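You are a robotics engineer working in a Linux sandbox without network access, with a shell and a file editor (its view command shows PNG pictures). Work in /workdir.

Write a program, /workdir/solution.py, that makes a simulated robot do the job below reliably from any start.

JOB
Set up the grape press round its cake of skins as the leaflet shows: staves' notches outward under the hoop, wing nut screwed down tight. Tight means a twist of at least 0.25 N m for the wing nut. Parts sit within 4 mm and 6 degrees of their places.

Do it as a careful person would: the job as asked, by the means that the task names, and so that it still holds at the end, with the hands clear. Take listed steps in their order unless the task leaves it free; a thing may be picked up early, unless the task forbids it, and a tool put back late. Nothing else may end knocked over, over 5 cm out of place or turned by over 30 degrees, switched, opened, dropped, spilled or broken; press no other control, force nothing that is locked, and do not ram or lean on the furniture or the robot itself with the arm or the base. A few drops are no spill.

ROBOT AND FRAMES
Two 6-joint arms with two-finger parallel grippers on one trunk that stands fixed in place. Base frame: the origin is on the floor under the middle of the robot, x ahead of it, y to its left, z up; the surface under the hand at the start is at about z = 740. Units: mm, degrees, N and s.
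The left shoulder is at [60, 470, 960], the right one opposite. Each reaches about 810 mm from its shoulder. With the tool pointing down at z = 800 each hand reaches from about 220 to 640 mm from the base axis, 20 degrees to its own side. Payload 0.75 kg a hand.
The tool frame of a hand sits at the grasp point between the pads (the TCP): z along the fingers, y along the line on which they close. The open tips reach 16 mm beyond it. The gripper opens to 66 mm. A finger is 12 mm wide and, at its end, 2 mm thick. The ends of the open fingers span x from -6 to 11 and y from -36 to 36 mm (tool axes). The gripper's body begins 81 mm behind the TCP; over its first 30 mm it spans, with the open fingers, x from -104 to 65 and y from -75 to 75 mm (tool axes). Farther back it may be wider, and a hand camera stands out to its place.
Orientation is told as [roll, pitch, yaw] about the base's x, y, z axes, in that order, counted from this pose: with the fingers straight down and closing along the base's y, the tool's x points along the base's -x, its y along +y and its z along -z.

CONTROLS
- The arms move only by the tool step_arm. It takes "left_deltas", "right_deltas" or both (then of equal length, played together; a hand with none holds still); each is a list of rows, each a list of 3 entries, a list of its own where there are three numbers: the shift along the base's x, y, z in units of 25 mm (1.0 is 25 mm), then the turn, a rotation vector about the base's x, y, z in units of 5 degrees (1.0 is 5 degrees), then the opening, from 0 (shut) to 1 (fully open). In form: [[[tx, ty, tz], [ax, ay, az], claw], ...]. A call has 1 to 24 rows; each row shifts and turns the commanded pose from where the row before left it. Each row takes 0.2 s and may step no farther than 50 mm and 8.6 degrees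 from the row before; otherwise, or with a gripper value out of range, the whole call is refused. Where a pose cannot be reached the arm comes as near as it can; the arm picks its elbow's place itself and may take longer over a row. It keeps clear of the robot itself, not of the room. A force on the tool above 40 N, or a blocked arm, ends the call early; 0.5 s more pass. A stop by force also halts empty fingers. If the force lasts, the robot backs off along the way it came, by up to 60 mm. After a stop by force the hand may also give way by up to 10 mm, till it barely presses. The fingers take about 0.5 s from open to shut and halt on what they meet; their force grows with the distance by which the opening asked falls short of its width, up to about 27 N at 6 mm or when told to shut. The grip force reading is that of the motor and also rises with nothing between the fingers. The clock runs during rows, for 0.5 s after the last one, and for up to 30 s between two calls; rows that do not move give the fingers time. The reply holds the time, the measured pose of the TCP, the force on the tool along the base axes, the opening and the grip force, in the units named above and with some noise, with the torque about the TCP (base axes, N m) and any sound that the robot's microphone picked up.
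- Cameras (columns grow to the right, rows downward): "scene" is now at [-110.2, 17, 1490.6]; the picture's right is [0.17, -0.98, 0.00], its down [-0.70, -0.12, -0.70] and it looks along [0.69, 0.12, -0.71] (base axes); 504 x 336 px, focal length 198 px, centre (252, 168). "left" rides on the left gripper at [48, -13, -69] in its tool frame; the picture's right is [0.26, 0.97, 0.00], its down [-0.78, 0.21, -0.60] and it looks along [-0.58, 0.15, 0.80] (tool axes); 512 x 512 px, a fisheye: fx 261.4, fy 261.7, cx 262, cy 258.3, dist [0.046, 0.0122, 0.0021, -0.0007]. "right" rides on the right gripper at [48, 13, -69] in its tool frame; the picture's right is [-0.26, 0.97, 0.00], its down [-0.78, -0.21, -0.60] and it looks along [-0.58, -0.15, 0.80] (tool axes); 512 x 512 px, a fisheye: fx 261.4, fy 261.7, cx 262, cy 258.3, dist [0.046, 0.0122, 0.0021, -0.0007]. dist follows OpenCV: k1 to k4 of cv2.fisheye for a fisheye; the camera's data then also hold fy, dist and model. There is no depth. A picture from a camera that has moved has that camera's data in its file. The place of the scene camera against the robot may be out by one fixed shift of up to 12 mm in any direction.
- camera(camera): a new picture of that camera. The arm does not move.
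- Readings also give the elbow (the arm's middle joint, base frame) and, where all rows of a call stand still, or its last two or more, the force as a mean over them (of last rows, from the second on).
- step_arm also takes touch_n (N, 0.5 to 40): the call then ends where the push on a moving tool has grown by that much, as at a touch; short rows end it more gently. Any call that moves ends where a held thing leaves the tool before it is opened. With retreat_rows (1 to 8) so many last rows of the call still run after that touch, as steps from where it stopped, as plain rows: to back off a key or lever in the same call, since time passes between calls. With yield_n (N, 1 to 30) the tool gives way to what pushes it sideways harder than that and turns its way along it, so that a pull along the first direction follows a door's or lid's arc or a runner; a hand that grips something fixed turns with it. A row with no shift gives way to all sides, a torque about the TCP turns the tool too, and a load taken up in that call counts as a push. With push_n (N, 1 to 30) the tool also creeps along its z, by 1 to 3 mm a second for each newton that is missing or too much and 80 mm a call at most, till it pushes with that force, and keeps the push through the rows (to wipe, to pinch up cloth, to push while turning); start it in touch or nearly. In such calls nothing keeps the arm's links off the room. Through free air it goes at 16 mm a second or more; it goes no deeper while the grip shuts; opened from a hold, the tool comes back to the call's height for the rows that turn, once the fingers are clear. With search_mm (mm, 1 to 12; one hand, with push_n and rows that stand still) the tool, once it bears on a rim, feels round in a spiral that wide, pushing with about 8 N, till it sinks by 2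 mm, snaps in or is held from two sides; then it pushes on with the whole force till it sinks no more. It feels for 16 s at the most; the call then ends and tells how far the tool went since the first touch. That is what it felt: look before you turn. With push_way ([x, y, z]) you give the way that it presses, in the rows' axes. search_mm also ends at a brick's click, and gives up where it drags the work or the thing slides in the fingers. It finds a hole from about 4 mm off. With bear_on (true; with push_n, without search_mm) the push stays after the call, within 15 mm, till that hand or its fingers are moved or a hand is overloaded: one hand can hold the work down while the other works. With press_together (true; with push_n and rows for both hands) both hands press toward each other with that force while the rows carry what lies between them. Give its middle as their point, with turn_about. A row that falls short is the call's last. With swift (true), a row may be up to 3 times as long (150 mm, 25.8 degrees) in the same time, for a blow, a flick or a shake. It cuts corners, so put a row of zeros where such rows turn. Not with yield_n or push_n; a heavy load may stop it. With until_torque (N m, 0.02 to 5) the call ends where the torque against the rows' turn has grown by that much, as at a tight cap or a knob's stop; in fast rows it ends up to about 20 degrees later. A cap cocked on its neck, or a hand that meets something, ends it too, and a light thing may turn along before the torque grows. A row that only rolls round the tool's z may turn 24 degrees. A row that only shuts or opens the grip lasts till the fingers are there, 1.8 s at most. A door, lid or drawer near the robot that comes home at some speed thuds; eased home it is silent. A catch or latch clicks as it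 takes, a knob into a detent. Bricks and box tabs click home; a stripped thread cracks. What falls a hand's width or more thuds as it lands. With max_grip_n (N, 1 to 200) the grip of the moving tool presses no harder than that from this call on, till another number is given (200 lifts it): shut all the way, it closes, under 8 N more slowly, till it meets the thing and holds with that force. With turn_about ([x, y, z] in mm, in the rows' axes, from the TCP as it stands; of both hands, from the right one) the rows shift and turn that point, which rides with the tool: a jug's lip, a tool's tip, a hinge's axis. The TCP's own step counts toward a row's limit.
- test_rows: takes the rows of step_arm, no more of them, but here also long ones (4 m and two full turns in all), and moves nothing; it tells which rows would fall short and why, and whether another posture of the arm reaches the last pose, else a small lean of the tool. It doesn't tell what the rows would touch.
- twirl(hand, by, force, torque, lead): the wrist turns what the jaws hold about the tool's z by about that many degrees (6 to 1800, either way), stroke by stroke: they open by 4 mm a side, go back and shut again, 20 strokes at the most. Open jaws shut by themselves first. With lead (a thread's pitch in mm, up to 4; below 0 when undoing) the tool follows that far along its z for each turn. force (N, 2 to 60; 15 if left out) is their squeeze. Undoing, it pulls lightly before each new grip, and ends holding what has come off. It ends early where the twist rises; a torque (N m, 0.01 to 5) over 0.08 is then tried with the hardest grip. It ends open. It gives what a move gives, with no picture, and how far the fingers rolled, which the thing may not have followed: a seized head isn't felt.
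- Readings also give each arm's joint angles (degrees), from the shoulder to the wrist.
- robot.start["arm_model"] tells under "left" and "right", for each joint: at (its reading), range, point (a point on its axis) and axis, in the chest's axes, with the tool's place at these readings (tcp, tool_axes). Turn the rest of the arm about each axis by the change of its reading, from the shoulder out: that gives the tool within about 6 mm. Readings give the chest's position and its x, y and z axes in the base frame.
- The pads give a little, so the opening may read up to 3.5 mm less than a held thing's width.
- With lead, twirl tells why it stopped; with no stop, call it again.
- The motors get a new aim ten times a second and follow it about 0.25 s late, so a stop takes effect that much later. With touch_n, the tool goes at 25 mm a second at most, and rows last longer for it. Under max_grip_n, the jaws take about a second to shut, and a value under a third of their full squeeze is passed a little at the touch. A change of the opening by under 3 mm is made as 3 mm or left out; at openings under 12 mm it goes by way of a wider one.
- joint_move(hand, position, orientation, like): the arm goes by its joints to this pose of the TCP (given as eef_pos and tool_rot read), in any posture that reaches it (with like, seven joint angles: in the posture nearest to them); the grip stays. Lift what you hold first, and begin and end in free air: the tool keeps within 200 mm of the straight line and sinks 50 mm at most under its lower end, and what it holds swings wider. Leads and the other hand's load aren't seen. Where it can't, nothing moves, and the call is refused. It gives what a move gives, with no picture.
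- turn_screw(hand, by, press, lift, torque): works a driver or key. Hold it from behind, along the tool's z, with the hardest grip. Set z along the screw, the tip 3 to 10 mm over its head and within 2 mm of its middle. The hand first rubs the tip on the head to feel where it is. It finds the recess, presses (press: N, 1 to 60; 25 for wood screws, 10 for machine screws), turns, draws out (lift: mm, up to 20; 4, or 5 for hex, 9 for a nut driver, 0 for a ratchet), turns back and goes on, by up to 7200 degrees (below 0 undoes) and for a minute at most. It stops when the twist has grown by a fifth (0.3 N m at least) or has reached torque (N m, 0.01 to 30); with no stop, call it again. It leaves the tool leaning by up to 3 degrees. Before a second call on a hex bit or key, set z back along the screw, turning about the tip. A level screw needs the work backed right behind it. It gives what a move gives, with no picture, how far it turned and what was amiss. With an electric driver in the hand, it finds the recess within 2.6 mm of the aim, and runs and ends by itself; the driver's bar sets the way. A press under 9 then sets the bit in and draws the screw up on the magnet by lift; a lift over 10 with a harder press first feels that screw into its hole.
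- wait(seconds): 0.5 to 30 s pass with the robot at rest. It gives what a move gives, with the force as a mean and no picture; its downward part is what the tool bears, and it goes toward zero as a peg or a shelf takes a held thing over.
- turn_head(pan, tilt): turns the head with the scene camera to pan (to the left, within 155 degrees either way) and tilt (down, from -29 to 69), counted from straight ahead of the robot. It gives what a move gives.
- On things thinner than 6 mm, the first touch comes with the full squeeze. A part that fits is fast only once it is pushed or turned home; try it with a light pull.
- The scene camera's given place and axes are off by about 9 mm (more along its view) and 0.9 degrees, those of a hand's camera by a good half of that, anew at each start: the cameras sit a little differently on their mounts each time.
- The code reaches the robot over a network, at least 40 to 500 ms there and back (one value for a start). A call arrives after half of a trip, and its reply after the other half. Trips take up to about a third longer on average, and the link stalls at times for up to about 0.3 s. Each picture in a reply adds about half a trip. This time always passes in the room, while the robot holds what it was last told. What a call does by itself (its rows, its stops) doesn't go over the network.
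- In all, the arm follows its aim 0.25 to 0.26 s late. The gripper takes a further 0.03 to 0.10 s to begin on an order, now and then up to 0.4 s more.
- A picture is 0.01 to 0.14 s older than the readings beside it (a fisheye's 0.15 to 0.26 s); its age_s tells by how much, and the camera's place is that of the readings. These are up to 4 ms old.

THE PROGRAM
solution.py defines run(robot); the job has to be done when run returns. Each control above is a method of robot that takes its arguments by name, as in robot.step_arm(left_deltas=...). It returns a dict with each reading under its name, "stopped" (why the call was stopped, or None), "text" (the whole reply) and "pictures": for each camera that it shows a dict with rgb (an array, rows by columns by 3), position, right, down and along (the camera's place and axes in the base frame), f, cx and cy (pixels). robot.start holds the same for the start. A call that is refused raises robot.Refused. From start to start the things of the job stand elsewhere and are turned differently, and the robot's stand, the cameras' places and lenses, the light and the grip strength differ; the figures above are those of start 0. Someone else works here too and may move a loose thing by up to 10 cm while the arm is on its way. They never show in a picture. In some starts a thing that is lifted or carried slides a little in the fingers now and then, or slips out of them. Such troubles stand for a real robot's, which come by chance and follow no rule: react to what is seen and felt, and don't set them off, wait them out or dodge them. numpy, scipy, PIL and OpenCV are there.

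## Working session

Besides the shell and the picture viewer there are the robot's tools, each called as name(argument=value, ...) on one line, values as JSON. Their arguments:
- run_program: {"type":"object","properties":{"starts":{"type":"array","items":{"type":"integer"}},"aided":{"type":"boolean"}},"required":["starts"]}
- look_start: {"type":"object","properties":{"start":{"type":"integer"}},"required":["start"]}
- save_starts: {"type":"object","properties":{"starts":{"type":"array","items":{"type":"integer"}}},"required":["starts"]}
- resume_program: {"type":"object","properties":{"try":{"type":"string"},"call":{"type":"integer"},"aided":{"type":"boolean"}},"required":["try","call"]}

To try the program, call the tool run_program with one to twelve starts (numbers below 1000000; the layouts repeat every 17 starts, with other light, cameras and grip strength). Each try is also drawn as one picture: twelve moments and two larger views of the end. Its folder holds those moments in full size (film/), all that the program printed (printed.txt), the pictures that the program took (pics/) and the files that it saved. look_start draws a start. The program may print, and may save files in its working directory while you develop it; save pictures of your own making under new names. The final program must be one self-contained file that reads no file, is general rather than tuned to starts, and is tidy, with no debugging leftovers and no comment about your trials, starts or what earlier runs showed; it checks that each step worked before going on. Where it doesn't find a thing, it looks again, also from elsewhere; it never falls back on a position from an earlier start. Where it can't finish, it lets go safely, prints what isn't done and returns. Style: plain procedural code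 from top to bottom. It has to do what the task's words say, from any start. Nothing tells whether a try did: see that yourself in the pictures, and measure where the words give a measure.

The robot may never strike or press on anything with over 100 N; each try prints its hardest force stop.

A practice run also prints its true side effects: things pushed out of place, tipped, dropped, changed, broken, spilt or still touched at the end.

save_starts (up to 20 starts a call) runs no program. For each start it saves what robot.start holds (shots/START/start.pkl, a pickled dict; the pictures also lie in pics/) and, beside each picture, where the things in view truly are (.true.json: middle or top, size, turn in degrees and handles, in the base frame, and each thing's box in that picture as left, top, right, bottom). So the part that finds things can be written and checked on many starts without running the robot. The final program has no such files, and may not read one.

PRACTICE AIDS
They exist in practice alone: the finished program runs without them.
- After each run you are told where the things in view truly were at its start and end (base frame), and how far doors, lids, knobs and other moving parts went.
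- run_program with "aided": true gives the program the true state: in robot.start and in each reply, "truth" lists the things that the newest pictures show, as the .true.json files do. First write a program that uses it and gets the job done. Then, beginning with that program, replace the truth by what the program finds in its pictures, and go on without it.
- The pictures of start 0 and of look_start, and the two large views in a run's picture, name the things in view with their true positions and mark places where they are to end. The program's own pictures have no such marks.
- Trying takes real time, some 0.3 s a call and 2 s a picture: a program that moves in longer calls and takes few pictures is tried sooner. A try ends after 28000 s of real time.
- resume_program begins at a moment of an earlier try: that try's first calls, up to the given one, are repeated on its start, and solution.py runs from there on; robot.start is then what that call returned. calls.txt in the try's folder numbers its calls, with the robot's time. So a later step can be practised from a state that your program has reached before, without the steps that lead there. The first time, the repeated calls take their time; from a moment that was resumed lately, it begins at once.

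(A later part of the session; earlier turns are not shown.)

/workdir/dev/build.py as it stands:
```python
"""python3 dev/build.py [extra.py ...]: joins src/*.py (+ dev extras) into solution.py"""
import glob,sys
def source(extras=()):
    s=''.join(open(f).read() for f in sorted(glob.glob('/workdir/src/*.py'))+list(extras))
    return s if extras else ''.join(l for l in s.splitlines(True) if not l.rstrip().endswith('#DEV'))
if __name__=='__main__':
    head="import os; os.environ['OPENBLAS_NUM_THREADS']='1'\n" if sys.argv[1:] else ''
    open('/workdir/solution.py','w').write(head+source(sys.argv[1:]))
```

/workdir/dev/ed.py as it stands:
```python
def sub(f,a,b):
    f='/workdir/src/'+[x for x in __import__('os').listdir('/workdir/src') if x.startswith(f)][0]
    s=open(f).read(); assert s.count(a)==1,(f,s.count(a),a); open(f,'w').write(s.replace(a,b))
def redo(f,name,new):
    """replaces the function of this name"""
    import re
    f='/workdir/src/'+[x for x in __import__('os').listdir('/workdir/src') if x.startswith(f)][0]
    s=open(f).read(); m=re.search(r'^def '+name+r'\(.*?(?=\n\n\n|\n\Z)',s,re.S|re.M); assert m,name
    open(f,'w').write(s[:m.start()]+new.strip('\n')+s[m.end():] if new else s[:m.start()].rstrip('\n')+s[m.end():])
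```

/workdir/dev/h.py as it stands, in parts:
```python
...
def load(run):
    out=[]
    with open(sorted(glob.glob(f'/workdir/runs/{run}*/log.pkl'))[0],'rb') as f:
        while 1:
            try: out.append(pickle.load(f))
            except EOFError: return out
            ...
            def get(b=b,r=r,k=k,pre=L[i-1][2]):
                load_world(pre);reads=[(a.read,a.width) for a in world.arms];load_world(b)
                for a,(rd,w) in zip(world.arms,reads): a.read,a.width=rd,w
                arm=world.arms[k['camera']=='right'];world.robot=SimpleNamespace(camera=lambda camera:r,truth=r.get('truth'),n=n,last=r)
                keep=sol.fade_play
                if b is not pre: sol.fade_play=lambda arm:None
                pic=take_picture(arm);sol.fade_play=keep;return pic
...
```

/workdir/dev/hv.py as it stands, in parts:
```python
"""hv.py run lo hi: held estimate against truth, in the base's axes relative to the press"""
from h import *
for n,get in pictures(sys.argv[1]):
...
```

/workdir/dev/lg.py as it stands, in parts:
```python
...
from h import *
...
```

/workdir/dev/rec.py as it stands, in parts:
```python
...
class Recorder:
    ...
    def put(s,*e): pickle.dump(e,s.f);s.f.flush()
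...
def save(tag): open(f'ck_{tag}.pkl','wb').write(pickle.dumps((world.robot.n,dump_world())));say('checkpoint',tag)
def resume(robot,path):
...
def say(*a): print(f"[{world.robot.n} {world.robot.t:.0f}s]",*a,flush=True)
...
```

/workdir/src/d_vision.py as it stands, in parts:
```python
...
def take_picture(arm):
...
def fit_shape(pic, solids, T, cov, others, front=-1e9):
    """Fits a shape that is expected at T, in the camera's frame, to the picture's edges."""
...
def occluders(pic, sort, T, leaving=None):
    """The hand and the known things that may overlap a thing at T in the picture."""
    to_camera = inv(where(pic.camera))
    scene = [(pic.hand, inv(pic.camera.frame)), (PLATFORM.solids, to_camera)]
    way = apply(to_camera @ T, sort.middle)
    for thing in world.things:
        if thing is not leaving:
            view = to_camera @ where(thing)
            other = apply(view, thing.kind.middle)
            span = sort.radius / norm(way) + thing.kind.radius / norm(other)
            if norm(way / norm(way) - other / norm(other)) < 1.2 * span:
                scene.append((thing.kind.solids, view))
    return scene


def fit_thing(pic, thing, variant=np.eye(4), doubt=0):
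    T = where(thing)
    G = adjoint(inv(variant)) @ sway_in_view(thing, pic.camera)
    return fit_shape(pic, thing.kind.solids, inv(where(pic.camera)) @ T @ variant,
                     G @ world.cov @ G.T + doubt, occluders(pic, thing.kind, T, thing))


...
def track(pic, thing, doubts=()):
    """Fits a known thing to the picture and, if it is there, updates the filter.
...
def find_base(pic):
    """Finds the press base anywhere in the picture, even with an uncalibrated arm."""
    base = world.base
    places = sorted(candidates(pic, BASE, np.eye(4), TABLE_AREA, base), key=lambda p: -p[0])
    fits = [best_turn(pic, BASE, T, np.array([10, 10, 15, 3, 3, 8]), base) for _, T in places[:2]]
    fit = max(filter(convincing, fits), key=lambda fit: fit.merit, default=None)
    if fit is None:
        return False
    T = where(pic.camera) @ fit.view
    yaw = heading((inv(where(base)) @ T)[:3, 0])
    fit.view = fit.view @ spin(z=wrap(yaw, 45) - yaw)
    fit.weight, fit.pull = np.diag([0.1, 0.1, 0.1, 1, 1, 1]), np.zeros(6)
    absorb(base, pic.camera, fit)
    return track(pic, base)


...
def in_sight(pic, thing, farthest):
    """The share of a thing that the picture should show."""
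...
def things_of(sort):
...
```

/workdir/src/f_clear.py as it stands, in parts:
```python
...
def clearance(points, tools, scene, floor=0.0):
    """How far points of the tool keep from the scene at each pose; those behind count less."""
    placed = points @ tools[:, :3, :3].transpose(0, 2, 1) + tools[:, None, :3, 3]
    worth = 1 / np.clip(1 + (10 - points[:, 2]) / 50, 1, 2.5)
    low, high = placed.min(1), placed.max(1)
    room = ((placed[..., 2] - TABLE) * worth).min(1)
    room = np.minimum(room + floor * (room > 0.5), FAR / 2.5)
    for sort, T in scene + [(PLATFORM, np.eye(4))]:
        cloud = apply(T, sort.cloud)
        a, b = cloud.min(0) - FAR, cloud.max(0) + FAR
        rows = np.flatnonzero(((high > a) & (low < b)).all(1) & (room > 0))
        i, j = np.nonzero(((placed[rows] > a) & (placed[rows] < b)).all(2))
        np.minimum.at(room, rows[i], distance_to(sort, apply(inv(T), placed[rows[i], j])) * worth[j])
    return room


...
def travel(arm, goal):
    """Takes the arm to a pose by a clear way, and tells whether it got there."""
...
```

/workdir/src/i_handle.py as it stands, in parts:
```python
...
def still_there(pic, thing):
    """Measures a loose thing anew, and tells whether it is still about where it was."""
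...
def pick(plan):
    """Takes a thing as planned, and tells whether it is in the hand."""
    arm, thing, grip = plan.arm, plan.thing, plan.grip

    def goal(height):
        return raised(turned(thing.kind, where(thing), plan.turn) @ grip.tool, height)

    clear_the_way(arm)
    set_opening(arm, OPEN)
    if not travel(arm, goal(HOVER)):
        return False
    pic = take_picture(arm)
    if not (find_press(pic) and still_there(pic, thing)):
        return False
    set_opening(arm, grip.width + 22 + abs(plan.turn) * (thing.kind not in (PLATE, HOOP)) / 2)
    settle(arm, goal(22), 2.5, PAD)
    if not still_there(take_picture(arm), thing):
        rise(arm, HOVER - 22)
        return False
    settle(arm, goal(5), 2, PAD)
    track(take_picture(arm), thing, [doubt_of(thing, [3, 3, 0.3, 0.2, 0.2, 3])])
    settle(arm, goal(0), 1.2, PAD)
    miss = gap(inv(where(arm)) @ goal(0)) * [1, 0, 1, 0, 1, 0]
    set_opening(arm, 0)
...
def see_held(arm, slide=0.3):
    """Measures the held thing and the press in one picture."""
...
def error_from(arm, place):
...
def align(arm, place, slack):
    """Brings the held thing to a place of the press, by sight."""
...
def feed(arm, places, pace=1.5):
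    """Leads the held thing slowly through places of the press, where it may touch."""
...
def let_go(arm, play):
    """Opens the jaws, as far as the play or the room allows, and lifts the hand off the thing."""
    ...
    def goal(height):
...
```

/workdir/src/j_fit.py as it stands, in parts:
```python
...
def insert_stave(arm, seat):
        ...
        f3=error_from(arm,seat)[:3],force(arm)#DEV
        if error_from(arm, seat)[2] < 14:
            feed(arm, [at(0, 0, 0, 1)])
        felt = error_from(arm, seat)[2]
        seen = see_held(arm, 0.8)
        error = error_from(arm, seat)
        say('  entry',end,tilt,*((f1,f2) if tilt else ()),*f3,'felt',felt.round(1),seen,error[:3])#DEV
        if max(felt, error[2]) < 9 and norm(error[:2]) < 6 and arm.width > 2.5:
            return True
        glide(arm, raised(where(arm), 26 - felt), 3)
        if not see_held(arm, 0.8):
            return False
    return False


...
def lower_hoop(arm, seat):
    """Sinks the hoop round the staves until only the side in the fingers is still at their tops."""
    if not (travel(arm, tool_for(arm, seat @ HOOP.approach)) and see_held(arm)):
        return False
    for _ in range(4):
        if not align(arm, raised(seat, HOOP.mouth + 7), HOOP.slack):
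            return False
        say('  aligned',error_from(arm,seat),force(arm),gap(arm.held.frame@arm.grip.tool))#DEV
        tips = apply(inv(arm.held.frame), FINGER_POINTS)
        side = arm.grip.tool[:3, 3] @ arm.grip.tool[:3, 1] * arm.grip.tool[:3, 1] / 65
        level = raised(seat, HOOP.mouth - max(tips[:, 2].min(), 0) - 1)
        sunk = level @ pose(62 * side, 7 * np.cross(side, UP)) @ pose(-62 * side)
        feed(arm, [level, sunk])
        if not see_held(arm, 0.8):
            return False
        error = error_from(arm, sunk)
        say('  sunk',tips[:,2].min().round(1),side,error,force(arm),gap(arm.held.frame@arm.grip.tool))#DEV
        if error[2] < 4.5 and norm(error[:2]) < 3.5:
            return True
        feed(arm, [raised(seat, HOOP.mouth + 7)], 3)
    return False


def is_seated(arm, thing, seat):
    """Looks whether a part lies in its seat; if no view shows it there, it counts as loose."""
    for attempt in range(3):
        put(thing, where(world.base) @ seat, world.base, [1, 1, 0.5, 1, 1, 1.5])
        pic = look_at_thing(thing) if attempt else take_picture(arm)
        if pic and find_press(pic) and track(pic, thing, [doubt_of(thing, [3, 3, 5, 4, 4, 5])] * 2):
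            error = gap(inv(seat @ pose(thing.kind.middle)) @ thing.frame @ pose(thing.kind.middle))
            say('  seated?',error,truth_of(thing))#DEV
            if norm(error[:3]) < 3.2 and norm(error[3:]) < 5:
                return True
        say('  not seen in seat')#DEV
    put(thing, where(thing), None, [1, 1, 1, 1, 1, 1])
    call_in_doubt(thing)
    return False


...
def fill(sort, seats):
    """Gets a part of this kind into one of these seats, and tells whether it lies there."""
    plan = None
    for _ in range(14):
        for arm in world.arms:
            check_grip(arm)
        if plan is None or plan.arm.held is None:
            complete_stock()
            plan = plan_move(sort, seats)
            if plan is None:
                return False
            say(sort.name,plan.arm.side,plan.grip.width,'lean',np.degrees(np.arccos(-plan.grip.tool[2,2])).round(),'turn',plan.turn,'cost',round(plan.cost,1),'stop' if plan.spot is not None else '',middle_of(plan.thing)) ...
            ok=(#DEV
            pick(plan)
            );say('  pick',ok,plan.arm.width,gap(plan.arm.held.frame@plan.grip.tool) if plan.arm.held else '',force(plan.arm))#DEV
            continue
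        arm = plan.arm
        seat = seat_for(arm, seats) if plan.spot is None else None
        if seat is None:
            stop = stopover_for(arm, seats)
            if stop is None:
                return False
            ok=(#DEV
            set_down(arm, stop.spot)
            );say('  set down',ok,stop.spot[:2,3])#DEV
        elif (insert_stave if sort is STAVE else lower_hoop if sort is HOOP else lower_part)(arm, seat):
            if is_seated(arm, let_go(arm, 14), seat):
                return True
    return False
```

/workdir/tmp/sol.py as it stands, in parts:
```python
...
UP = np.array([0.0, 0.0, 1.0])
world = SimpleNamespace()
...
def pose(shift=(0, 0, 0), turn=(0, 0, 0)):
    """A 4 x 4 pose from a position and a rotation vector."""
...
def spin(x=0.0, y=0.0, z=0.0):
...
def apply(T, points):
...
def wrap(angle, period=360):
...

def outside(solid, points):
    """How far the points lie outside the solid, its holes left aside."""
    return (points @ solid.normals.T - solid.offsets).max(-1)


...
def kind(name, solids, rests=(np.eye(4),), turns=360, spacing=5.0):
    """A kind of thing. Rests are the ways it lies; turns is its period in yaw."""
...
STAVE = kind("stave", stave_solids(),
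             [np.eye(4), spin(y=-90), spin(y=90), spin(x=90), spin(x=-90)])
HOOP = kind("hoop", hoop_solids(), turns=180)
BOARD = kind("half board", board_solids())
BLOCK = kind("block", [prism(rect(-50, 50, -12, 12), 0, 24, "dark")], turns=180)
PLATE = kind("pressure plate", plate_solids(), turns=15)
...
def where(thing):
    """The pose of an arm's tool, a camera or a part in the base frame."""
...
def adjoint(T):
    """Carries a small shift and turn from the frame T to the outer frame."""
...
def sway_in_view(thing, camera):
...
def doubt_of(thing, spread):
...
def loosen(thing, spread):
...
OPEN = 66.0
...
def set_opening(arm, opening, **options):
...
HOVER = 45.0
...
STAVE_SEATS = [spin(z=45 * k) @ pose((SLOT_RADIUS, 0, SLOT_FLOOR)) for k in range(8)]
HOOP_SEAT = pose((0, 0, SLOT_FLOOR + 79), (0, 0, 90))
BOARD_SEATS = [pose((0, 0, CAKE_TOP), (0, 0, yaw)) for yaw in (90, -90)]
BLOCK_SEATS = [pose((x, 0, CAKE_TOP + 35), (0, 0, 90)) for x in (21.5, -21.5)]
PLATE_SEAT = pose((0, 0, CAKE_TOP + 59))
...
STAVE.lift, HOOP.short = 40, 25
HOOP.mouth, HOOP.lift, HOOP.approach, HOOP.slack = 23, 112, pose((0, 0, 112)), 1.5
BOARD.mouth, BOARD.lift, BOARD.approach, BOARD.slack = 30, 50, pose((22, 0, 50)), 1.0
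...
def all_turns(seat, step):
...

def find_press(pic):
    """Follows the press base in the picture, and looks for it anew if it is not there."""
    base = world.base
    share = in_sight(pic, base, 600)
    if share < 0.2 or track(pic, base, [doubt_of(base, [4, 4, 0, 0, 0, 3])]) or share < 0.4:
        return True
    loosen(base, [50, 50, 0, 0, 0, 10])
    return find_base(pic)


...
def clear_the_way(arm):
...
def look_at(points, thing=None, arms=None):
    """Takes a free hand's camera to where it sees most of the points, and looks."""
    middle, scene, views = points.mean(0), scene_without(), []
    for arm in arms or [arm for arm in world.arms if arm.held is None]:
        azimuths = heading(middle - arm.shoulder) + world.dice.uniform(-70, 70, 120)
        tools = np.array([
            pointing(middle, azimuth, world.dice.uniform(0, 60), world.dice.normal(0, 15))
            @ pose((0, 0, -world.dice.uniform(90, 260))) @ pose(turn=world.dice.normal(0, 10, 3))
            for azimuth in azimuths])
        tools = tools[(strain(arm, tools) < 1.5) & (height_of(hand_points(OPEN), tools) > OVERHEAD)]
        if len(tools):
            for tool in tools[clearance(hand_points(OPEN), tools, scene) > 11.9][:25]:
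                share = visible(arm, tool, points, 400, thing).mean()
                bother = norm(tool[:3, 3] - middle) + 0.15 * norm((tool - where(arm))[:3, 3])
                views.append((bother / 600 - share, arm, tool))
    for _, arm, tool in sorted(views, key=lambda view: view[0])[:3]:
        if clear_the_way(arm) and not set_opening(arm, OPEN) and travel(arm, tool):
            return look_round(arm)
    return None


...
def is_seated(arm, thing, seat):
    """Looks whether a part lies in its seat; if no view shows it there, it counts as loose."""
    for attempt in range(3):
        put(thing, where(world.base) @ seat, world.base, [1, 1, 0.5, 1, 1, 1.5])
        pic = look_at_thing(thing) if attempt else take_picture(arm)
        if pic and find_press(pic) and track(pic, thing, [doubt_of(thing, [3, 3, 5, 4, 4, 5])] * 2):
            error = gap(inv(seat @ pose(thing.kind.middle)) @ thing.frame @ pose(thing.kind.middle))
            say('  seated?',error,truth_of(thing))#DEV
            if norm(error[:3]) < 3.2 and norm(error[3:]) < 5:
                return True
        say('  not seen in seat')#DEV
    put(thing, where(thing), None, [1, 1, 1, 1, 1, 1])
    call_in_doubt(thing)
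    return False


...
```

```bash
cd /workdir; head -12 runs/025_start19/printed.txt | cut -c1-170; python3 dev/hv.py 025 380 402 | cut -c1-120; python3 dev/pv.py 025 389 394 256 2 640; python3 - <<'E'
import sys;sys.path.insert(0,'/workdir/dev')
from h import *
L=load('025');print([t for t in [r for n,k,r in L if n=='camera'][-1]['truth'] if 'board' in t['name'] or 'hoop' in t['name']])
E
```

```text
[366 0s] half board right 14 lean 40.0 turn 0 cost 3.6  [ 450.6 -392.7  759.1]
[381 690s]   pick True 13.0 [-0.2 -0.2  0.1  0.3  0.6  0.4] [ 4.4  1.5 -3.3]
[409 719s]   aligned [-0.6 -1.5 36.3 -0.2  0.1  0.1] [ 6.6  8.9 -3.4] [ 0.2 -0.4 -0.3 -1.7 -0.8 -1.2]
[411 722s]   lower 24 [ 0.2 -1.8 30. ] [-0.  -1.5 30.2 -0.4  0.2 -0.6] [ 3.3  6.6 10.8]
[432 739s]   aligned [-0.8 -0.4 36.4  0.2  0.1 -0.6] [-2.  -5.2 -0.4] [ 0.1 -0.4 -0.1 -1.2 -0.8 -0.5]
[434 742s]   lower 24 [ 2.  -1.2 29.9] [ 1.9 -0.8 30.1 -0.4 -0.1 -0.3] [1.2 4.1 9. ]
[440 747s]   aligned [ 0.8  0.  36.2 -0.  -0.1  0.1] [-1.  -1.7 -0.4] [-0.  -0.3 -0.  -0.8 -0.3 -0.2]
[442 750s]   lower 24 [ 2.  -0.1 29.9] [ 1.9 -0.  30.1 -0.2 -0.2 -0.1] [-0.1  1.8  7.9]
[448 755s]   aligned [-0.1  0.8 35.6  0.2 -0.2  0.2] [ 2.   5.2 -0.8] [-0.1 -0.3  0.1 -0.9 -0.2 -0.3]
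[450 758s]   lower 24 [ 0.8 -0.5 30.1] [ 0.6 -0.4 30.3 -0.4  0.   0.4] [-1.9 -1.9  5.8]
[458 765s]   aligned [ 0.4  0.3 37.1  0.  -0.1 -0. ] [-1.9 -7.8 -1. ] [-0.1 -0.2  0.1 -0.5  0.1 -0.3]
[460 768s]   lower 24 [ 1.6 -1.3 30.3] [ 1.6 -1.2 30.4 -0.4  0.1  0.4] [-0.5 -0.2  4.8]
381 est-true [-1.2 -1.7 -1.7] base [-5.2  0.2] tilt 0 0.7 yaw 0.0 grip [-0.2  0.1  0.3] sd [0.2 0.2 0.2 0.2 0.2 0.2]
384 est-true [ 0.6 -1.8 -1.2] base [-5.2  0.2] tilt 0 1.2 yaw -0.5 grip [ 0.1 -0.3  0.5] sd [0.1 0.1 0.2 0.2 0.1 0.1]
389 est-true [ 0.  -1.5 -1.2] base [-4.2  1.2] tilt 1 0.6 yaw -0.9 grip [ 0.  -0.  -0.7] sd [0.1 0.1 0.2 0.2 0.1 0.1]
394 est-true [ 0.6 -1.5 -1.1] base [-4.2  1.2] tilt 1 0.5 yaw -0.1 grip [ 0.1 -0.1 -1.3] sd [0.1 0.1 0.2 0.2 0.1 0.1]
399 est-true [-0.2 -1.6 -0.6] base [-4.2  1.2] tilt 1 0.2 yaw -0.2 grip [ 0.1 -0.2 -1.5] sd [0.1 0.1 0.2 0.2 0.1 0.1]
[{'name': 'iron hoop', 'centre': [376.0, -9.0, 855.0], 'size': [181.0, 134.0, 18.0], 'yaw': 84.0, 'tilt': 0, 'foot_top_z': [846.0, 864.0]}, {'name': 'half board', 'centre': [431.0, -173.0, 760.0], 'size': [52.0, 105.0, 41.0], 'yaw': -83.0, 'tilt': 0, 'foot_top_z': [740.0, 781.0]}, {'name': 'half board', 'centre': [377.0, 22.0, 888.0], 'size': [52.0, 105.0, 41.0], 'yaw': 86.0, 'tilt': 1, 'foot_top_z': [866.0, 910.0]}]
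```

View /workdir/tmp/a.png

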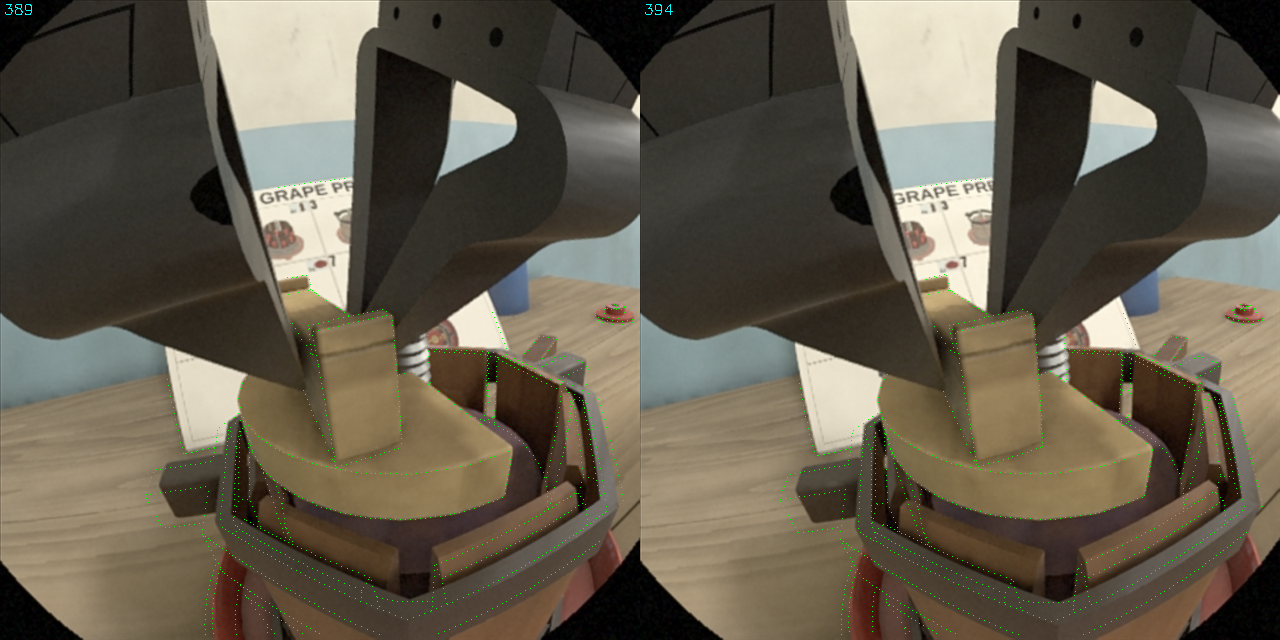

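```bash
cd /workdir; cat > dev/bt.py <<'E'
"""bt.py run lo hi: true base pose whenever it changes"""
from h import *
L=load(sys.argv[1]);n=[k['n'] for nm,k,r in L if nm=='world'][0]-(L[1][0]!='world');last=None;o=[]
for nm,k,r in L[1:]:
    if nm=='world': continue
    n+=1;b=[(*t['centre'][:2],t['yaw']) for t in r.get('truth') or [] if t['name']=='press base']
    if b and b!=last and int(sys.argv[2])<=n<=int(sys.argv[3]): o.append(f"{n}:{b[0][0]:.0f},{b[0][1]:.0f},{b[0][2]:.0f}");last=b
print(' '.join(o))
E
python3 dev/bt.py 024 0 999; python3 dev/bt.py 023 0 999;python3 dev/bt.py 025 0 450; python3 dev/lg.py 024 356 366;  python3 dev/lg.py 023 256 271
```

```text
340:376,-11,-95 364:379,-8,-95
235:368,-9,-94 276:376,-11,-95
367:379,-8,-95 386:378,-9,-95 402:377,-10,-95 414:376,-11,-95
356 r 24 o0 w 4.1 [267.7, -105.5, 953.4] [-3.3, -4.3, -3.9]   
357 r 18 o0 w 4.1 [323.7, -51.3, 971.8] [-1.1, -2.4, -2.3]   
358 cam r
359 r 8 o0 w 4.1 [329.5, -54.2, 891.7] [-0.3, 1.7, 0.0]   
360 cam r
361 r 24 o0 w 4.1 [331.6, -52.0, 877.1] [-4.7, -6.4, -1.7]   
362 r 1 o0 w 4.1 [331.6, -51.9, 877.1] [-3.5, -5.0, -2.2]   
363 cam r
364 r 3 o19 w 18.6 [328.8, -52.4, 877.7] [-3.5, -3.6, 1.2]   
365 r 7 o19 w 19.1 [331.5, -51.5, 923.8] [-0.5, 0.1, -2.0]   
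366 cam r
256 cam l
257 l 24 o0 w 5.8 [318.8, 35.3, 882.7] [-2.7, 3.5, 0.6]   
258 l 2 o0 w 5.8 [319.1, 34.5, 882.2] [-3.5, 4.6, 0.1]   
259 l 7 o0 w 5.8 [315.7, 31.1, 880.8] [2.8, -2.4, 4.4]   
260 l 16 o0 w 5.8 [327.2, 29.2, 882.6] [-4.3, 5.8, 6.4]   
261 cam l
262 l 5 o0 w 5.8 [329.8, 30.0, 892.8] [0.9, -0.9, -2.4]   
263 cam l
264 l 3 o0 w 5.8 [321.7, 34.4, 893.5] [4.9, -5.9, -1.4]   
265 cam l
266 l 24 o0 w 5.8 [318.6, 36.6, 882.7] [-1.4, 1.3, 2.2]   
267 l 3 o0 w 5.8 [319.1, 35.7, 882.4] [-4.4, 4.1, 1.2]   
268 l 7 o0 w 5.8 [315.6, 31.1, 882.5] [-0.3, 2.2, 1.2]   
269 l 17 o0 w 5.8 [328.0, 31.8, 875.8] [-3.9, 4.3, -0.9]   
270 l 6 o0 w 5.8 [328.2, 32.3, 870.3] [0.2, -0.5, 0.8]   
271 cam l
```

```bash
cd /workdir; python3 - <<'E'
import sys;sys.path.insert(0,'/workdir/dev')
from ed import *
sub('b','''def outside(solid, points):''','''def placed(solid, T):
    """A copy of the solid, standing at the pose T."""
    normals, edges = solid.normals @ T[:3, :3].T, solid.edges @ T[:3, :3].T
    edges[:, :2] += T[:3, 3]
    return SimpleNamespace(
        normals=normals, offsets=solid.offsets + normals @ T[:3, 3], edges=edges,
        stuff=solid.stuff, holes=[placed(hole, T) for hole in solid.holes],
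        middle=apply(T, solid.middle), radius=solid.radius)


def outside(solid, points):''')
sub('f','''    placed = points @ tools[:, :3, :3].transpose(0, 2, 1) + tools[:, None, :3, 3]
''','''    swept = points @ tools[:, :3, :3].transpose(0, 2, 1) + tools[:, None, :3, 3]
''')
s=open('/workdir/src/f_clear.py').read().replace('placed','swept');open('/workdir/src/f_clear.py','w').write(s)
sub('d','''        if thing is not leaving:
            view =''','''        if leaving is None or (thing is not leaving and thing.parent is not leaving):
            view =''')
redo('d','fit_thing','''
def solids_of(thing):
    """The shape of a thing, together with the parts that are seated on it."""
    return thing.kind.solids + [placed(solid, part.frame) for part in world.things
                                if part.parent is thing for solid in part.kind.solids]


def fit_thing(pic, thing, variant=np.eye(4), doubt=0):
    T = where(thing)
    G = adjoint(inv(variant)) @ sway_in_view(thing, pic.camera)
    return fit_shape(pic, solids_of(thing), inv(where(pic.camera)) @ T @ variant,
                     G @ world.cov @ G.T + doubt, occluders(pic, thing.kind, T, thing))''')
redo('h','find_press','''
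def find_press(pic):
    """Follows the press in the picture, and looks for it anew if it is not there."""
    base = world.base
    share = in_sight(pic, base, 600)
    if share < 0.1 or track(pic, base, [doubt_of(base, [4, 4, 0, 0, 0, 3])]) or share < 0.4:
        return True
    say('  PRESS NOT SEEN')#DEV
    return track(pic, base, [doubt_of(base, [15, 15, 0, 0, 0, 8])] * 3) or find_base(pic)''')
sub('d','''    fit.weight, fit.pull = np.diag''','''    loosen(base, [50, 50, 0, 0, 0, 10])
    fit.weight, fit.pull = np.diag''')
sub('h','if clear_the_way(arm) and not set_opening(arm, OPEN) and travel(arm, tool):','if clear_the_way(arm) and travel(arm, tool):\n            set_opening(arm, OPEN)')
sub('i','''    clear_the_way(arm)
    set_opening(arm, OPEN)
    if not travel(arm, goal(HOVER)):
        return False
    pic = take_picture(arm)
    if not (find_press(pic) and still_there(pic, thing)):
        return False
    set_opening(arm, grip.width + 22 + abs(plan.turn) * (thing.kind not in (PLATE, HOOP)) / 2)
''','''    opening = grip.width + 22 + abs(plan.turn) * (thing.kind not in (PLATE, HOOP)) / 2
    clear_the_way(arm)
    set_opening(arm, min(opening, arm.opening))
    if not travel(arm, goal(HOVER)):
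        return False
    set_opening(arm, opening)
    pic = take_picture(arm)
    if not (find_press(pic) and still_there(pic, thing)):
        return False
''')
sub('j','''max(tips[:, 2].min(), 0) - 1)''','''max(tips[:, 2].min(), 0) + 2)''')
sub('j','''@ pose(-62 * side)''','''@ pose(-62.5 * side)''')
sub('j','let_go(arm, 14)','let_go(arm, 6 if sort is HOOP else 12)')
sub('j','''                return True
        say('  not seen''','''                level = pose((*error[:2], 0), (0, 0, error[5])) if thing.kind is not STAVE else np.eye(4)
                put(thing, where(world.base) @ seat @ level, world.base, [0.6, 0.6, 0.2, 0.4, 0.4, 0.8])
                return True
        say('  not seen''')
sub('j','''seat @ level, world''','''seat @ pose(thing.kind.middle) @ level @ pose(-thing.kind.middle), world''')
E
cat >> dev/rec.py <<'E'
def true_press():
    T=world.robot.truth or [];b=[t for t in T if t['name']=='press base']
    if not b: return ''
    c=np.array(b[0]['centre'][:2]);R=spin(z=-wrap(b[0]['yaw'],90))[:2,:2];o=[f"base {c} {b[0]['yaw']} est{where(world.base)[:2,3]-c}"]
    for t in T:
        d=R@(t['centre'][:2]-c)
        if norm(d)<75 and t is not b[0]: o.append(f"{norm(d):.0f}/{t['tilt']}" if 'stave' in t['name'] else f"{t['name'].split()[-1]}({d[0]:.0f},{d[1]:.0f},{t['centre'][2]-740:.0f},{wrap(t['yaw']-b[0]['yaw'],90):.0f},{t['tilt']})")
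    return ' '.join(o)
E
cat > dev/t5.py <<'E'
def run(robot):
    resume(robot,'023_start19/ck_staves.pkl')
    for t in things_of(STAVE): t.frame=min(STAVE_SEATS,key=lambda s:norm(s-t.frame))
    for tag,sort,seats in [('hoop',HOOP,all_turns(HOOP_SEAT,180))]+[(f'bo{i}',BOARD,[s]) for i,s in enumerate(BOARD_SEATS)]+[(f'bl{i}',BLOCK,all_turns(s,180)) for i,s in enumerate(BLOCK_SEATS)]+[('plate',PLATE,all_turns(PLATE_SEAT,20))]:
        if not fill(sort,seats): say('FAILED');return
        save(tag);say(true_press())
E
sed -i 's/for _ in range(14):/for _ in range(6):/' src/j_fit.py
python3 dev/build.py dev/rec.py dev/t5.py
```

```text
(no output)
```

resume_program(try="023_start19", call=339, aided=true)

```text
start 19: the program ran to its end; ended at 803 s after 99 calls; force stops 0; side effects: none; picture: runs/026_start19/film.png
truly, at the start (base frame, mm): press base middle [367.0, -8.0, 840.0], turned -94.0 degrees; oak stave middle [545.0, 164.0, 791.0], turned -133.0 degrees; oak stave middle [364.0, 379.0, 791.0], turned 102.0 degrees; oak stave middle [529.0, 265.0, 791.0], turned -96.0 degrees; oak stave middle [452.0, 421.0, 791.0], turned 55.0 degrees; oak stave middle [223.0, -50.0, 791.0], turned 30.0 degrees; oak stave middle [425.0, 127.0, 791.0], turned 91.0 degrees; oak stave middle [456.0, 266.0, 791.0], turned -121.0 degrees; oak stave middle [445.0, 198.0, 791.0], turned 122.0 degrees; iron hoop middle [272.0, -273.0, 749.0], turned -86.0 degrees; half board middle [431.0, -173.0, 760.0], turned -83.0 degrees; dark block middle [536.0, -280.0, 752.0], turned -68.0 degrees; half board middle [451.0, -391.0, 760.0], turned 1.0 degrees; dark block middle [305.0, -527.0, 752.0], turned -48.0 degrees; pressure plate middle [559.0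, -530.0, 750.0], turned 104.0 degrees; wing nut middle [538.0, -134.0, 757.0], turned -96.0 degrees
truly, at the end (base frame, mm): press base middle [374.0, -11.0, 840.0], turned -95.0 degrees; oak stave middle [328.0, -50.0, 817.0], turned -140.0 degrees; oak stave middle [369.0, -71.0, 817.0], turned -95.0 degrees; oak stave middle [336.0, 35.0, 817.0], turned 130.0 degrees; oak stave middle [380.0, 50.0, 817.0], turned 85.0 degrees; oak stave middle [435.0, -16.0, 817.0], turned -5.0 degrees; oak stave middle [421.0, 29.0, 817.0], turned 40.0 degrees; oak stave middle [313.0, -5.0, 817.0], turned 175.0 degrees; oak stave middle [414.0, -57.0, 817.0], turned -50.0 degrees; iron hoop middle [374.0, -10.0, 855.0], turned 85.0 degrees; half board middle [431.0, -173.0, 760.0], turned -83.0 degrees; dark block middle [536.0, -280.0, 752.0], turned -68.0 degrees; half board middle [451.0, -391.0, 760.0], turned 1.0 degrees; dark block middle [305.0, -527.0, 752.0], turned -48.0 degrees; pressure plate middle [559.0, -530.0, 750.0], turned 104.0 degrees; wing nut middle [538.0, -134.0, 757.0], turned -96.0 degrees
[339 0s] hoop right 4.8 lean 0.0 turn 180 cost 1.5  [ 270.4 -274.3  749. ]
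[355 647s]   pick True 4.1 [ 0.1 -0.3 -0.7  1.2 -3.   0.2] [-0.2  0.9 -7.2]
[361 660s]   aligned [-0.4  1.2 27.1  0.7 -0.3  0.3] [-3.4 -5.2 -3. ] [ 0.  -0.1 -1.4  1.6 -1.6  0.3]
[363 665s]   sunk 7.5 [-0.7  0.7 -0. ] [ 2.   1.6 -0.1 -0.4  0.4 -0.1] [-4.7 -6.4 -3.7] [ 0.1 -0.2 -0.4  1.9 -2.4  0.3]
[366 670s]   seated? [ 2.9  0.8  1.8 -0.3 -1.  -0.6] ('true-base', array([  0.,   3., 115.]), 85.0, 0, 'est', array([ -0.5,   2.9, 115.8]))
[366 670s]   not seen in seat
[369 675s]   seated? [ 3.   0.5  1.1 -0.2  0.  -0.3] ('true-base', array([  0.,   3., 115.]), 85.0, 0, 'est', array([ -0.1,   3. , 115.2]))
[369 675s]   not seen in seat
[372 681s]   seated? [ 3.2  0.6  2.3 -0.   0.  -0.3] ('true-base', array([  0.,   3., 115.]), 85.0, 0, 'est', array([ -0.1,   3.2, 116.3]))
[372 681s]   not seen in seat
[375 685s] hoop right 4.8 lean 30.0 turn 180 cost 3.1  [373.8  -8.  856.5]
[389 708s]   pick False 26.4  [-0.4 -0.3 -3.4]
[389 708s] hoop left 4.8 lean 20.0 turn 0 cost 3.0  [374.5  -8.  855.7]
[405 738s]   pick False 26.4  [-0.3  0.1 -3.2]
[405 738s] hoop right 4.8 lean 30.0 turn 0 cost 3.1  [375.   -9.6 855.5]
[421 770s]   pick False 26.7  [-0.1  0.3 -3.7]
[421 770s] hoop left 4.8 lean 20.0 turn 0 cost 3.3  [373.5  -9.8 855. ]
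[438 803s]   pick False 26.7  [ 1.3 -1.  -2.8]
[438 803s] FAILED
```

```bash
cd /workdir; python3 - <<'E'
import sys;sys.path.insert(0,'/workdir/dev')
from ed import *
sub('g','SLOT_FLOOR + 79)','SLOT_FLOOR + 80)')
sub('g','HOOP.slack = 23,','HOOP.slack = 22,')
sub('j','if norm(error[:3]) < 3.2 and norm(error[3:]) < 5:','if norm(error[:2]) < 3.4 and abs(error[2]) < 3 and norm(error[3:]) < 5:')
sub('j','''pose(62 * side, 7 * np.cross(side, UP)) @ pose(-62.5 * side)
        feed(arm, [level, sunk])
        if not see_held(arm, 0.8):
            return False
''','''pose(62 * side, 6 * np.cross(side, UP)) @ pose(-62.4 * side)
        feed(arm, [level, sunk])
        if not see_held(arm, 0.8):
            return False
        say('  fed',error_from(arm,sunk))#DEV
        if error_from(arm, sunk)[2] < 4.5 and not align(arm, sunk, 0.7):
            return False
''')
E
python3 dev/build.py dev/rec.py dev/t5.py
```

```text
(no output)
```

resume_program(try="023_start19", call=339, aided=true)

```text
start 19: the program ran to its end; ended at 848 s after 165 calls; force stops 0; side effects: press board is still touched; picture: runs/027_start19/film.png
truly, at the start (base frame, mm): press base middle [367.0, -8.0, 840.0], turned -94.0 degrees; oak stave middle [545.0, 164.0, 791.0], turned -133.0 degrees; oak stave middle [364.0, 379.0, 791.0], turned 102.0 degrees; oak stave middle [529.0, 265.0, 791.0], turned -96.0 degrees; oak stave middle [452.0, 421.0, 791.0], turned 55.0 degrees; oak stave middle [223.0, -50.0, 791.0], turned 30.0 degrees; oak stave middle [425.0, 127.0, 791.0], turned 91.0 degrees; oak stave middle [456.0, 266.0, 791.0], turned -121.0 degrees; oak stave middle [445.0, 198.0, 791.0], turned 122.0 degrees; iron hoop middle [272.0, -273.0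, 749.0], turned -86.0 degrees; half board middle [431.0, -173.0, 760.0], turned -83.0 degrees; dark block middle [536.0, -280.0, 752.0], turned -68.0 degrees; half board middle [451.0, -391.0, 760.0], turned 1.0 degrees; dark block middle [305.0, -527.0, 752.0], turned -48.0 degrees; pressure plate middle [559.0, -530.0, 750.0], turned 104.0 degrees; wing nut middle [538.0, -134.0, 757.0], turned -96.0 degrees
truly, at the end (base frame, mm): press base middle [376.0, -11.0, 840.0], turned -95.0 degrees; oak stave middle [330.0, -50.0, 817.0], turned -140.0 degrees; oak stave middle [371.0, -72.0, 817.0], turned -95.0 degrees; oak stave middle [337.0, 35.0, 817.0], turned 130.0 degrees; oak stave middle [381.0, 50.0, 817.0], turned 85.0 degrees; oak stave middle [437.0, -16.0, 817.0], turned -5.0 degrees; oak stave middle [423.0, 28.0, 817.0], turned 40.0 degrees; oak stave middle [317.0, -6.0, 817.0], turned 175.0 degrees; oak stave middle [416.0, -57.0, 817.0], turned -50.0 degrees; iron hoop middle [378.0, -11.0, 855.0], turned 84.0 degrees; half board middle [431.0, -173.0, 760.0], turned -83.0 degrees; dark block middle [536.0, -280.0, 752.0], turned -68.0 degrees; half board middle [378.0, 15.0, 892.0], turned 85.0 degrees; dark block middle [305.0, -527.0, 752.0], turned -48.0 degrees; pressure plate middle [559.0, -530.0, 750.0], turned 104.0 degrees; wing nut middle [538.0, -134.0, 757.0], turned -96.0 degrees
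8 -0.6  0.1]
[395 693s]   sunk 10.9 [-0.7  0.7 -0. ] [ 1.   1.2 -2.   2.4  0.2  0.2] [ 1.9  3.1 10.3] [-0.7 -0.1  4.1  8.7  5.4  1. ]
[398 698s]   seated? [-0.1 -1.4  1.  -0.3 -0.4 -1.7] ('true-base', array([  2.,   0., 115.]), 84.0, 0, 'est', array([  1.5,  -0.3, 116. ]))
[398 698s] checkpoint hoop
[398 698s] base [376. -11.] -95.0 est[-1.7  2.4] 60/2 61/0 60/1 61/0 61/1 60/0 59/2 61/0 hoop(2,0,115,-1,0)
[398 698s] half board right 14 lean 40.0 turn 0 cost 5.0  [ 450.6 -392.7  759.1]
[413 716s]   pick True 13.0 [-0.5 -0.3  1.4 -0.6  0.2 -0.4] [-0.2 -0.7 -2.9]
[418 726s]   aligned [ 0.5  0.7 36.   0.1  0.2  0.1] [ 2.4  7.9 -1.4] [-0.1 -0.3  1.  -0.5 -0.7 -0.5]
[420 728s]   lower 24 [ 0.7 -1.9 29.8] [ 0.4 -1.2 29.6  0.   0.4 -0. ] [-0.5 -1.9  4.3]
[424 732s]   aligned [ 0.2 -0.3 35.5 -0.   0.2 -0. ] [ 1.9  5.4 -2.5] [-0.2 -0.1  0.9  0.1  0.1 -0.5]
[426 735s]   lower 24 [ 1.7 -1.9 28. ] [ 1.3 -0.5 27.6  2.1  0.3  0.4] [1.2 4.3 3.6]
[428 739s]   lower 11 [ 1.5 -4.6 19.2] [ 0.1  1.4 18.1 12.9 -0.5 -2.1] [0.4 1.  4.6]
[438 750s]   aligned [-0.1 -0.1 36.6 -0.2 -0.  -0.2] [ 1.3  6.5 -1.7] [-4.  -0.   1.9  0.4 16.9 -0.5]
[440 753s]   lower 24 [ 0.1 -2.2 29.7] [-0.  -1.9 29.6  0.2  0.3  0.2] [ 0.1 -1.1  4.7]
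[446 758s]   aligned [ 0.5  0.1 36.7  0.3 -0.1 -0. ] [0.2 0.4 1. ] [-4.2 -0.   2.   0.5 17.9 -0.6]
[448 762s]   lower 24 [ 0.8 -1.4 30. ] [ 0.8 -1.2 29.7 -0.   0.4  1.1] [0.  0.1 5.2]
[449 763s]   set down False [ 466.7 -300. ]
[456 786s]   before release [-0.5  0.9  2.   0.1  0.2 -0.1] [-3.  0.  3.]
[459 790s]   set down True [ 466.7 -300. ]
[459 790s] half board right 14 lean 40.0 turn 0 cost 5.0  [ 439.2 -300.9  759. ]
[477 809s]   pick True 13.0 [-0.7 -0.1 -0.2 -0.2 -0.2 -0.5] [ 2.4 -0.5 -3.8]
[485 825s]   aligned [-0.1 -0.6 35.7 -0.   0.2 -0. ] [ 3.1  8.1 -2.2] [-0.6 -0.2 -0.1 -0.3  0.1 -0.4]
[487 827s]   lower 24 [ 0.3 -1.5 29.1] [-0.3 -0.3 29.1  0.5  0.4  0.2] [-0.8  0.7  3.8]
[490 830s]   aligned [-0.5 -0.2 36.3 -0.1 -0.1 -0.4] [-0.1  0.5  0.6] [-0.8 -0.1 -0.2  0.2  1.  -0.5]
[492 833s]   lower 24 [ 0.1 -0.9 29.6] [-0.1 -0.1 29.5  0.1  0.3  0.4] [-0.9  0.1  5.1]
[497 838s]   aligned [ 0.4 -0.9 36.5 -0.  -0.1  0. ] [ 0.6  4.2 -2.1] [-1.   0.  -0.1  0.4  1.6 -0.7]
[499 841s]   lower 24 [ 0.2 -1.3 28.9] [-0.  -0.8 29.   0.5  0.2  0.4] [-0.2  1.8  5.1]
[501 843s]   aligned [-0.4 -0.1 35.9  0.5  0.1  0.3] [ 0.7  1.1 -2.8] [-1.3  0.   0.   0.5  2.9 -0.8]
[503 846s]   lower 24 [-0.1 -1.3 29.4] [-0.4 -0.7 29.5  0.1  0.6  0.6] [-0.5 -0.5  4.6]
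[504 848s] FAILED
```

```bash
cd /workdir; head -5 runs/027_start19/printed.txt | cut -c1-170; python3 dev/hv.py 027 358 396 | cut -c1-100; python3 dev/pv.py 027 360 398 200 4 350
```

```text
[339 0s] hoop right 4.8 lean 5.0 turn 180 cost 1.4  [ 270.4 -274.3  749. ]
[355 647s]   pick True 4.1 [-0.1 -0.2 -0.2  1.3 -2.1  0.4] [-0.7 -0.4 -6.8]
[368 666s]   aligned [-0.1 -0.5 28.8  0.6 -0.7 -0.2] [-0.1 -0.2 -6.1] [-0.3 -0.1  2.3  6.1  1.1  0.8]
[370 672s]   fed [ 1.4  0.7  2.8  0.8 -0.6  0.1]
[395 693s]   sunk 10.9 [-0.7  0.7 -0. ] [ 1.   1.2 -2.   2.4  0.2  0.2] [ 1.9  3.1 10.3] [-0.7 -0.1  4.1  8.7  5.4  1. ]
358 est-true [-4.   0.3  1.6] base [-3.4  2. ] tilt 2 1.0 yaw 0.6 grip [ 0.2 -0.2  1.5] sd [0.1 0.1 
360 est-true [-3.1  2.   0.4] base [-2.9  2.2] tilt 2 0.2 yaw 0.2 grip [ 0.3 -0.   1.6] sd [0.1 0.1 
364 est-true [-4.6  1.4 -6.8] base [-2.7  2.3] tilt 2 5.1 yaw 0.9 grip [-0.2  1.7  6.2] sd [0.2 0.2 
368 est-true [-4.   0.9 -8. ] base [-2.6  2.3] tilt 5 0.9 yaw -0.2 grip [-0.3  2.3  6.1] sd [0.2 0.1
370 est-true [-3.8  0.3 -7.6] base [-2.4  2.2] tilt 1 6.2 yaw 0.1 grip [-0.4  2.3  6.5] sd [0.2 0.2 
375 est-true [-3.5  1.5 -6.5] base [-2.4  2.2] tilt 2 5.5 yaw 0.3 grip [-0.5  2.7  6.2] sd [0.2 0.1 
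380 est-true [-3.5  0.7 -7.5] base [-2.   2.5] tilt 3 6.0 yaw 1.0 grip [-0.4  2.5  6.5] sd [0.2 0.1 
385 est-true [-3.5  1.2 -7.7] base [-1.9  2.6] tilt 4 6.2 yaw 0.3 grip [-0.4  2.5  6.6] sd [0.2 0.1 
390 est-true [-3.8  1.2 -8.1] base [-1.9  2.5] tilt 4 6.2 yaw 0.1 grip [-0.5  2.9  6.8] sd [0.2 0.1 
```

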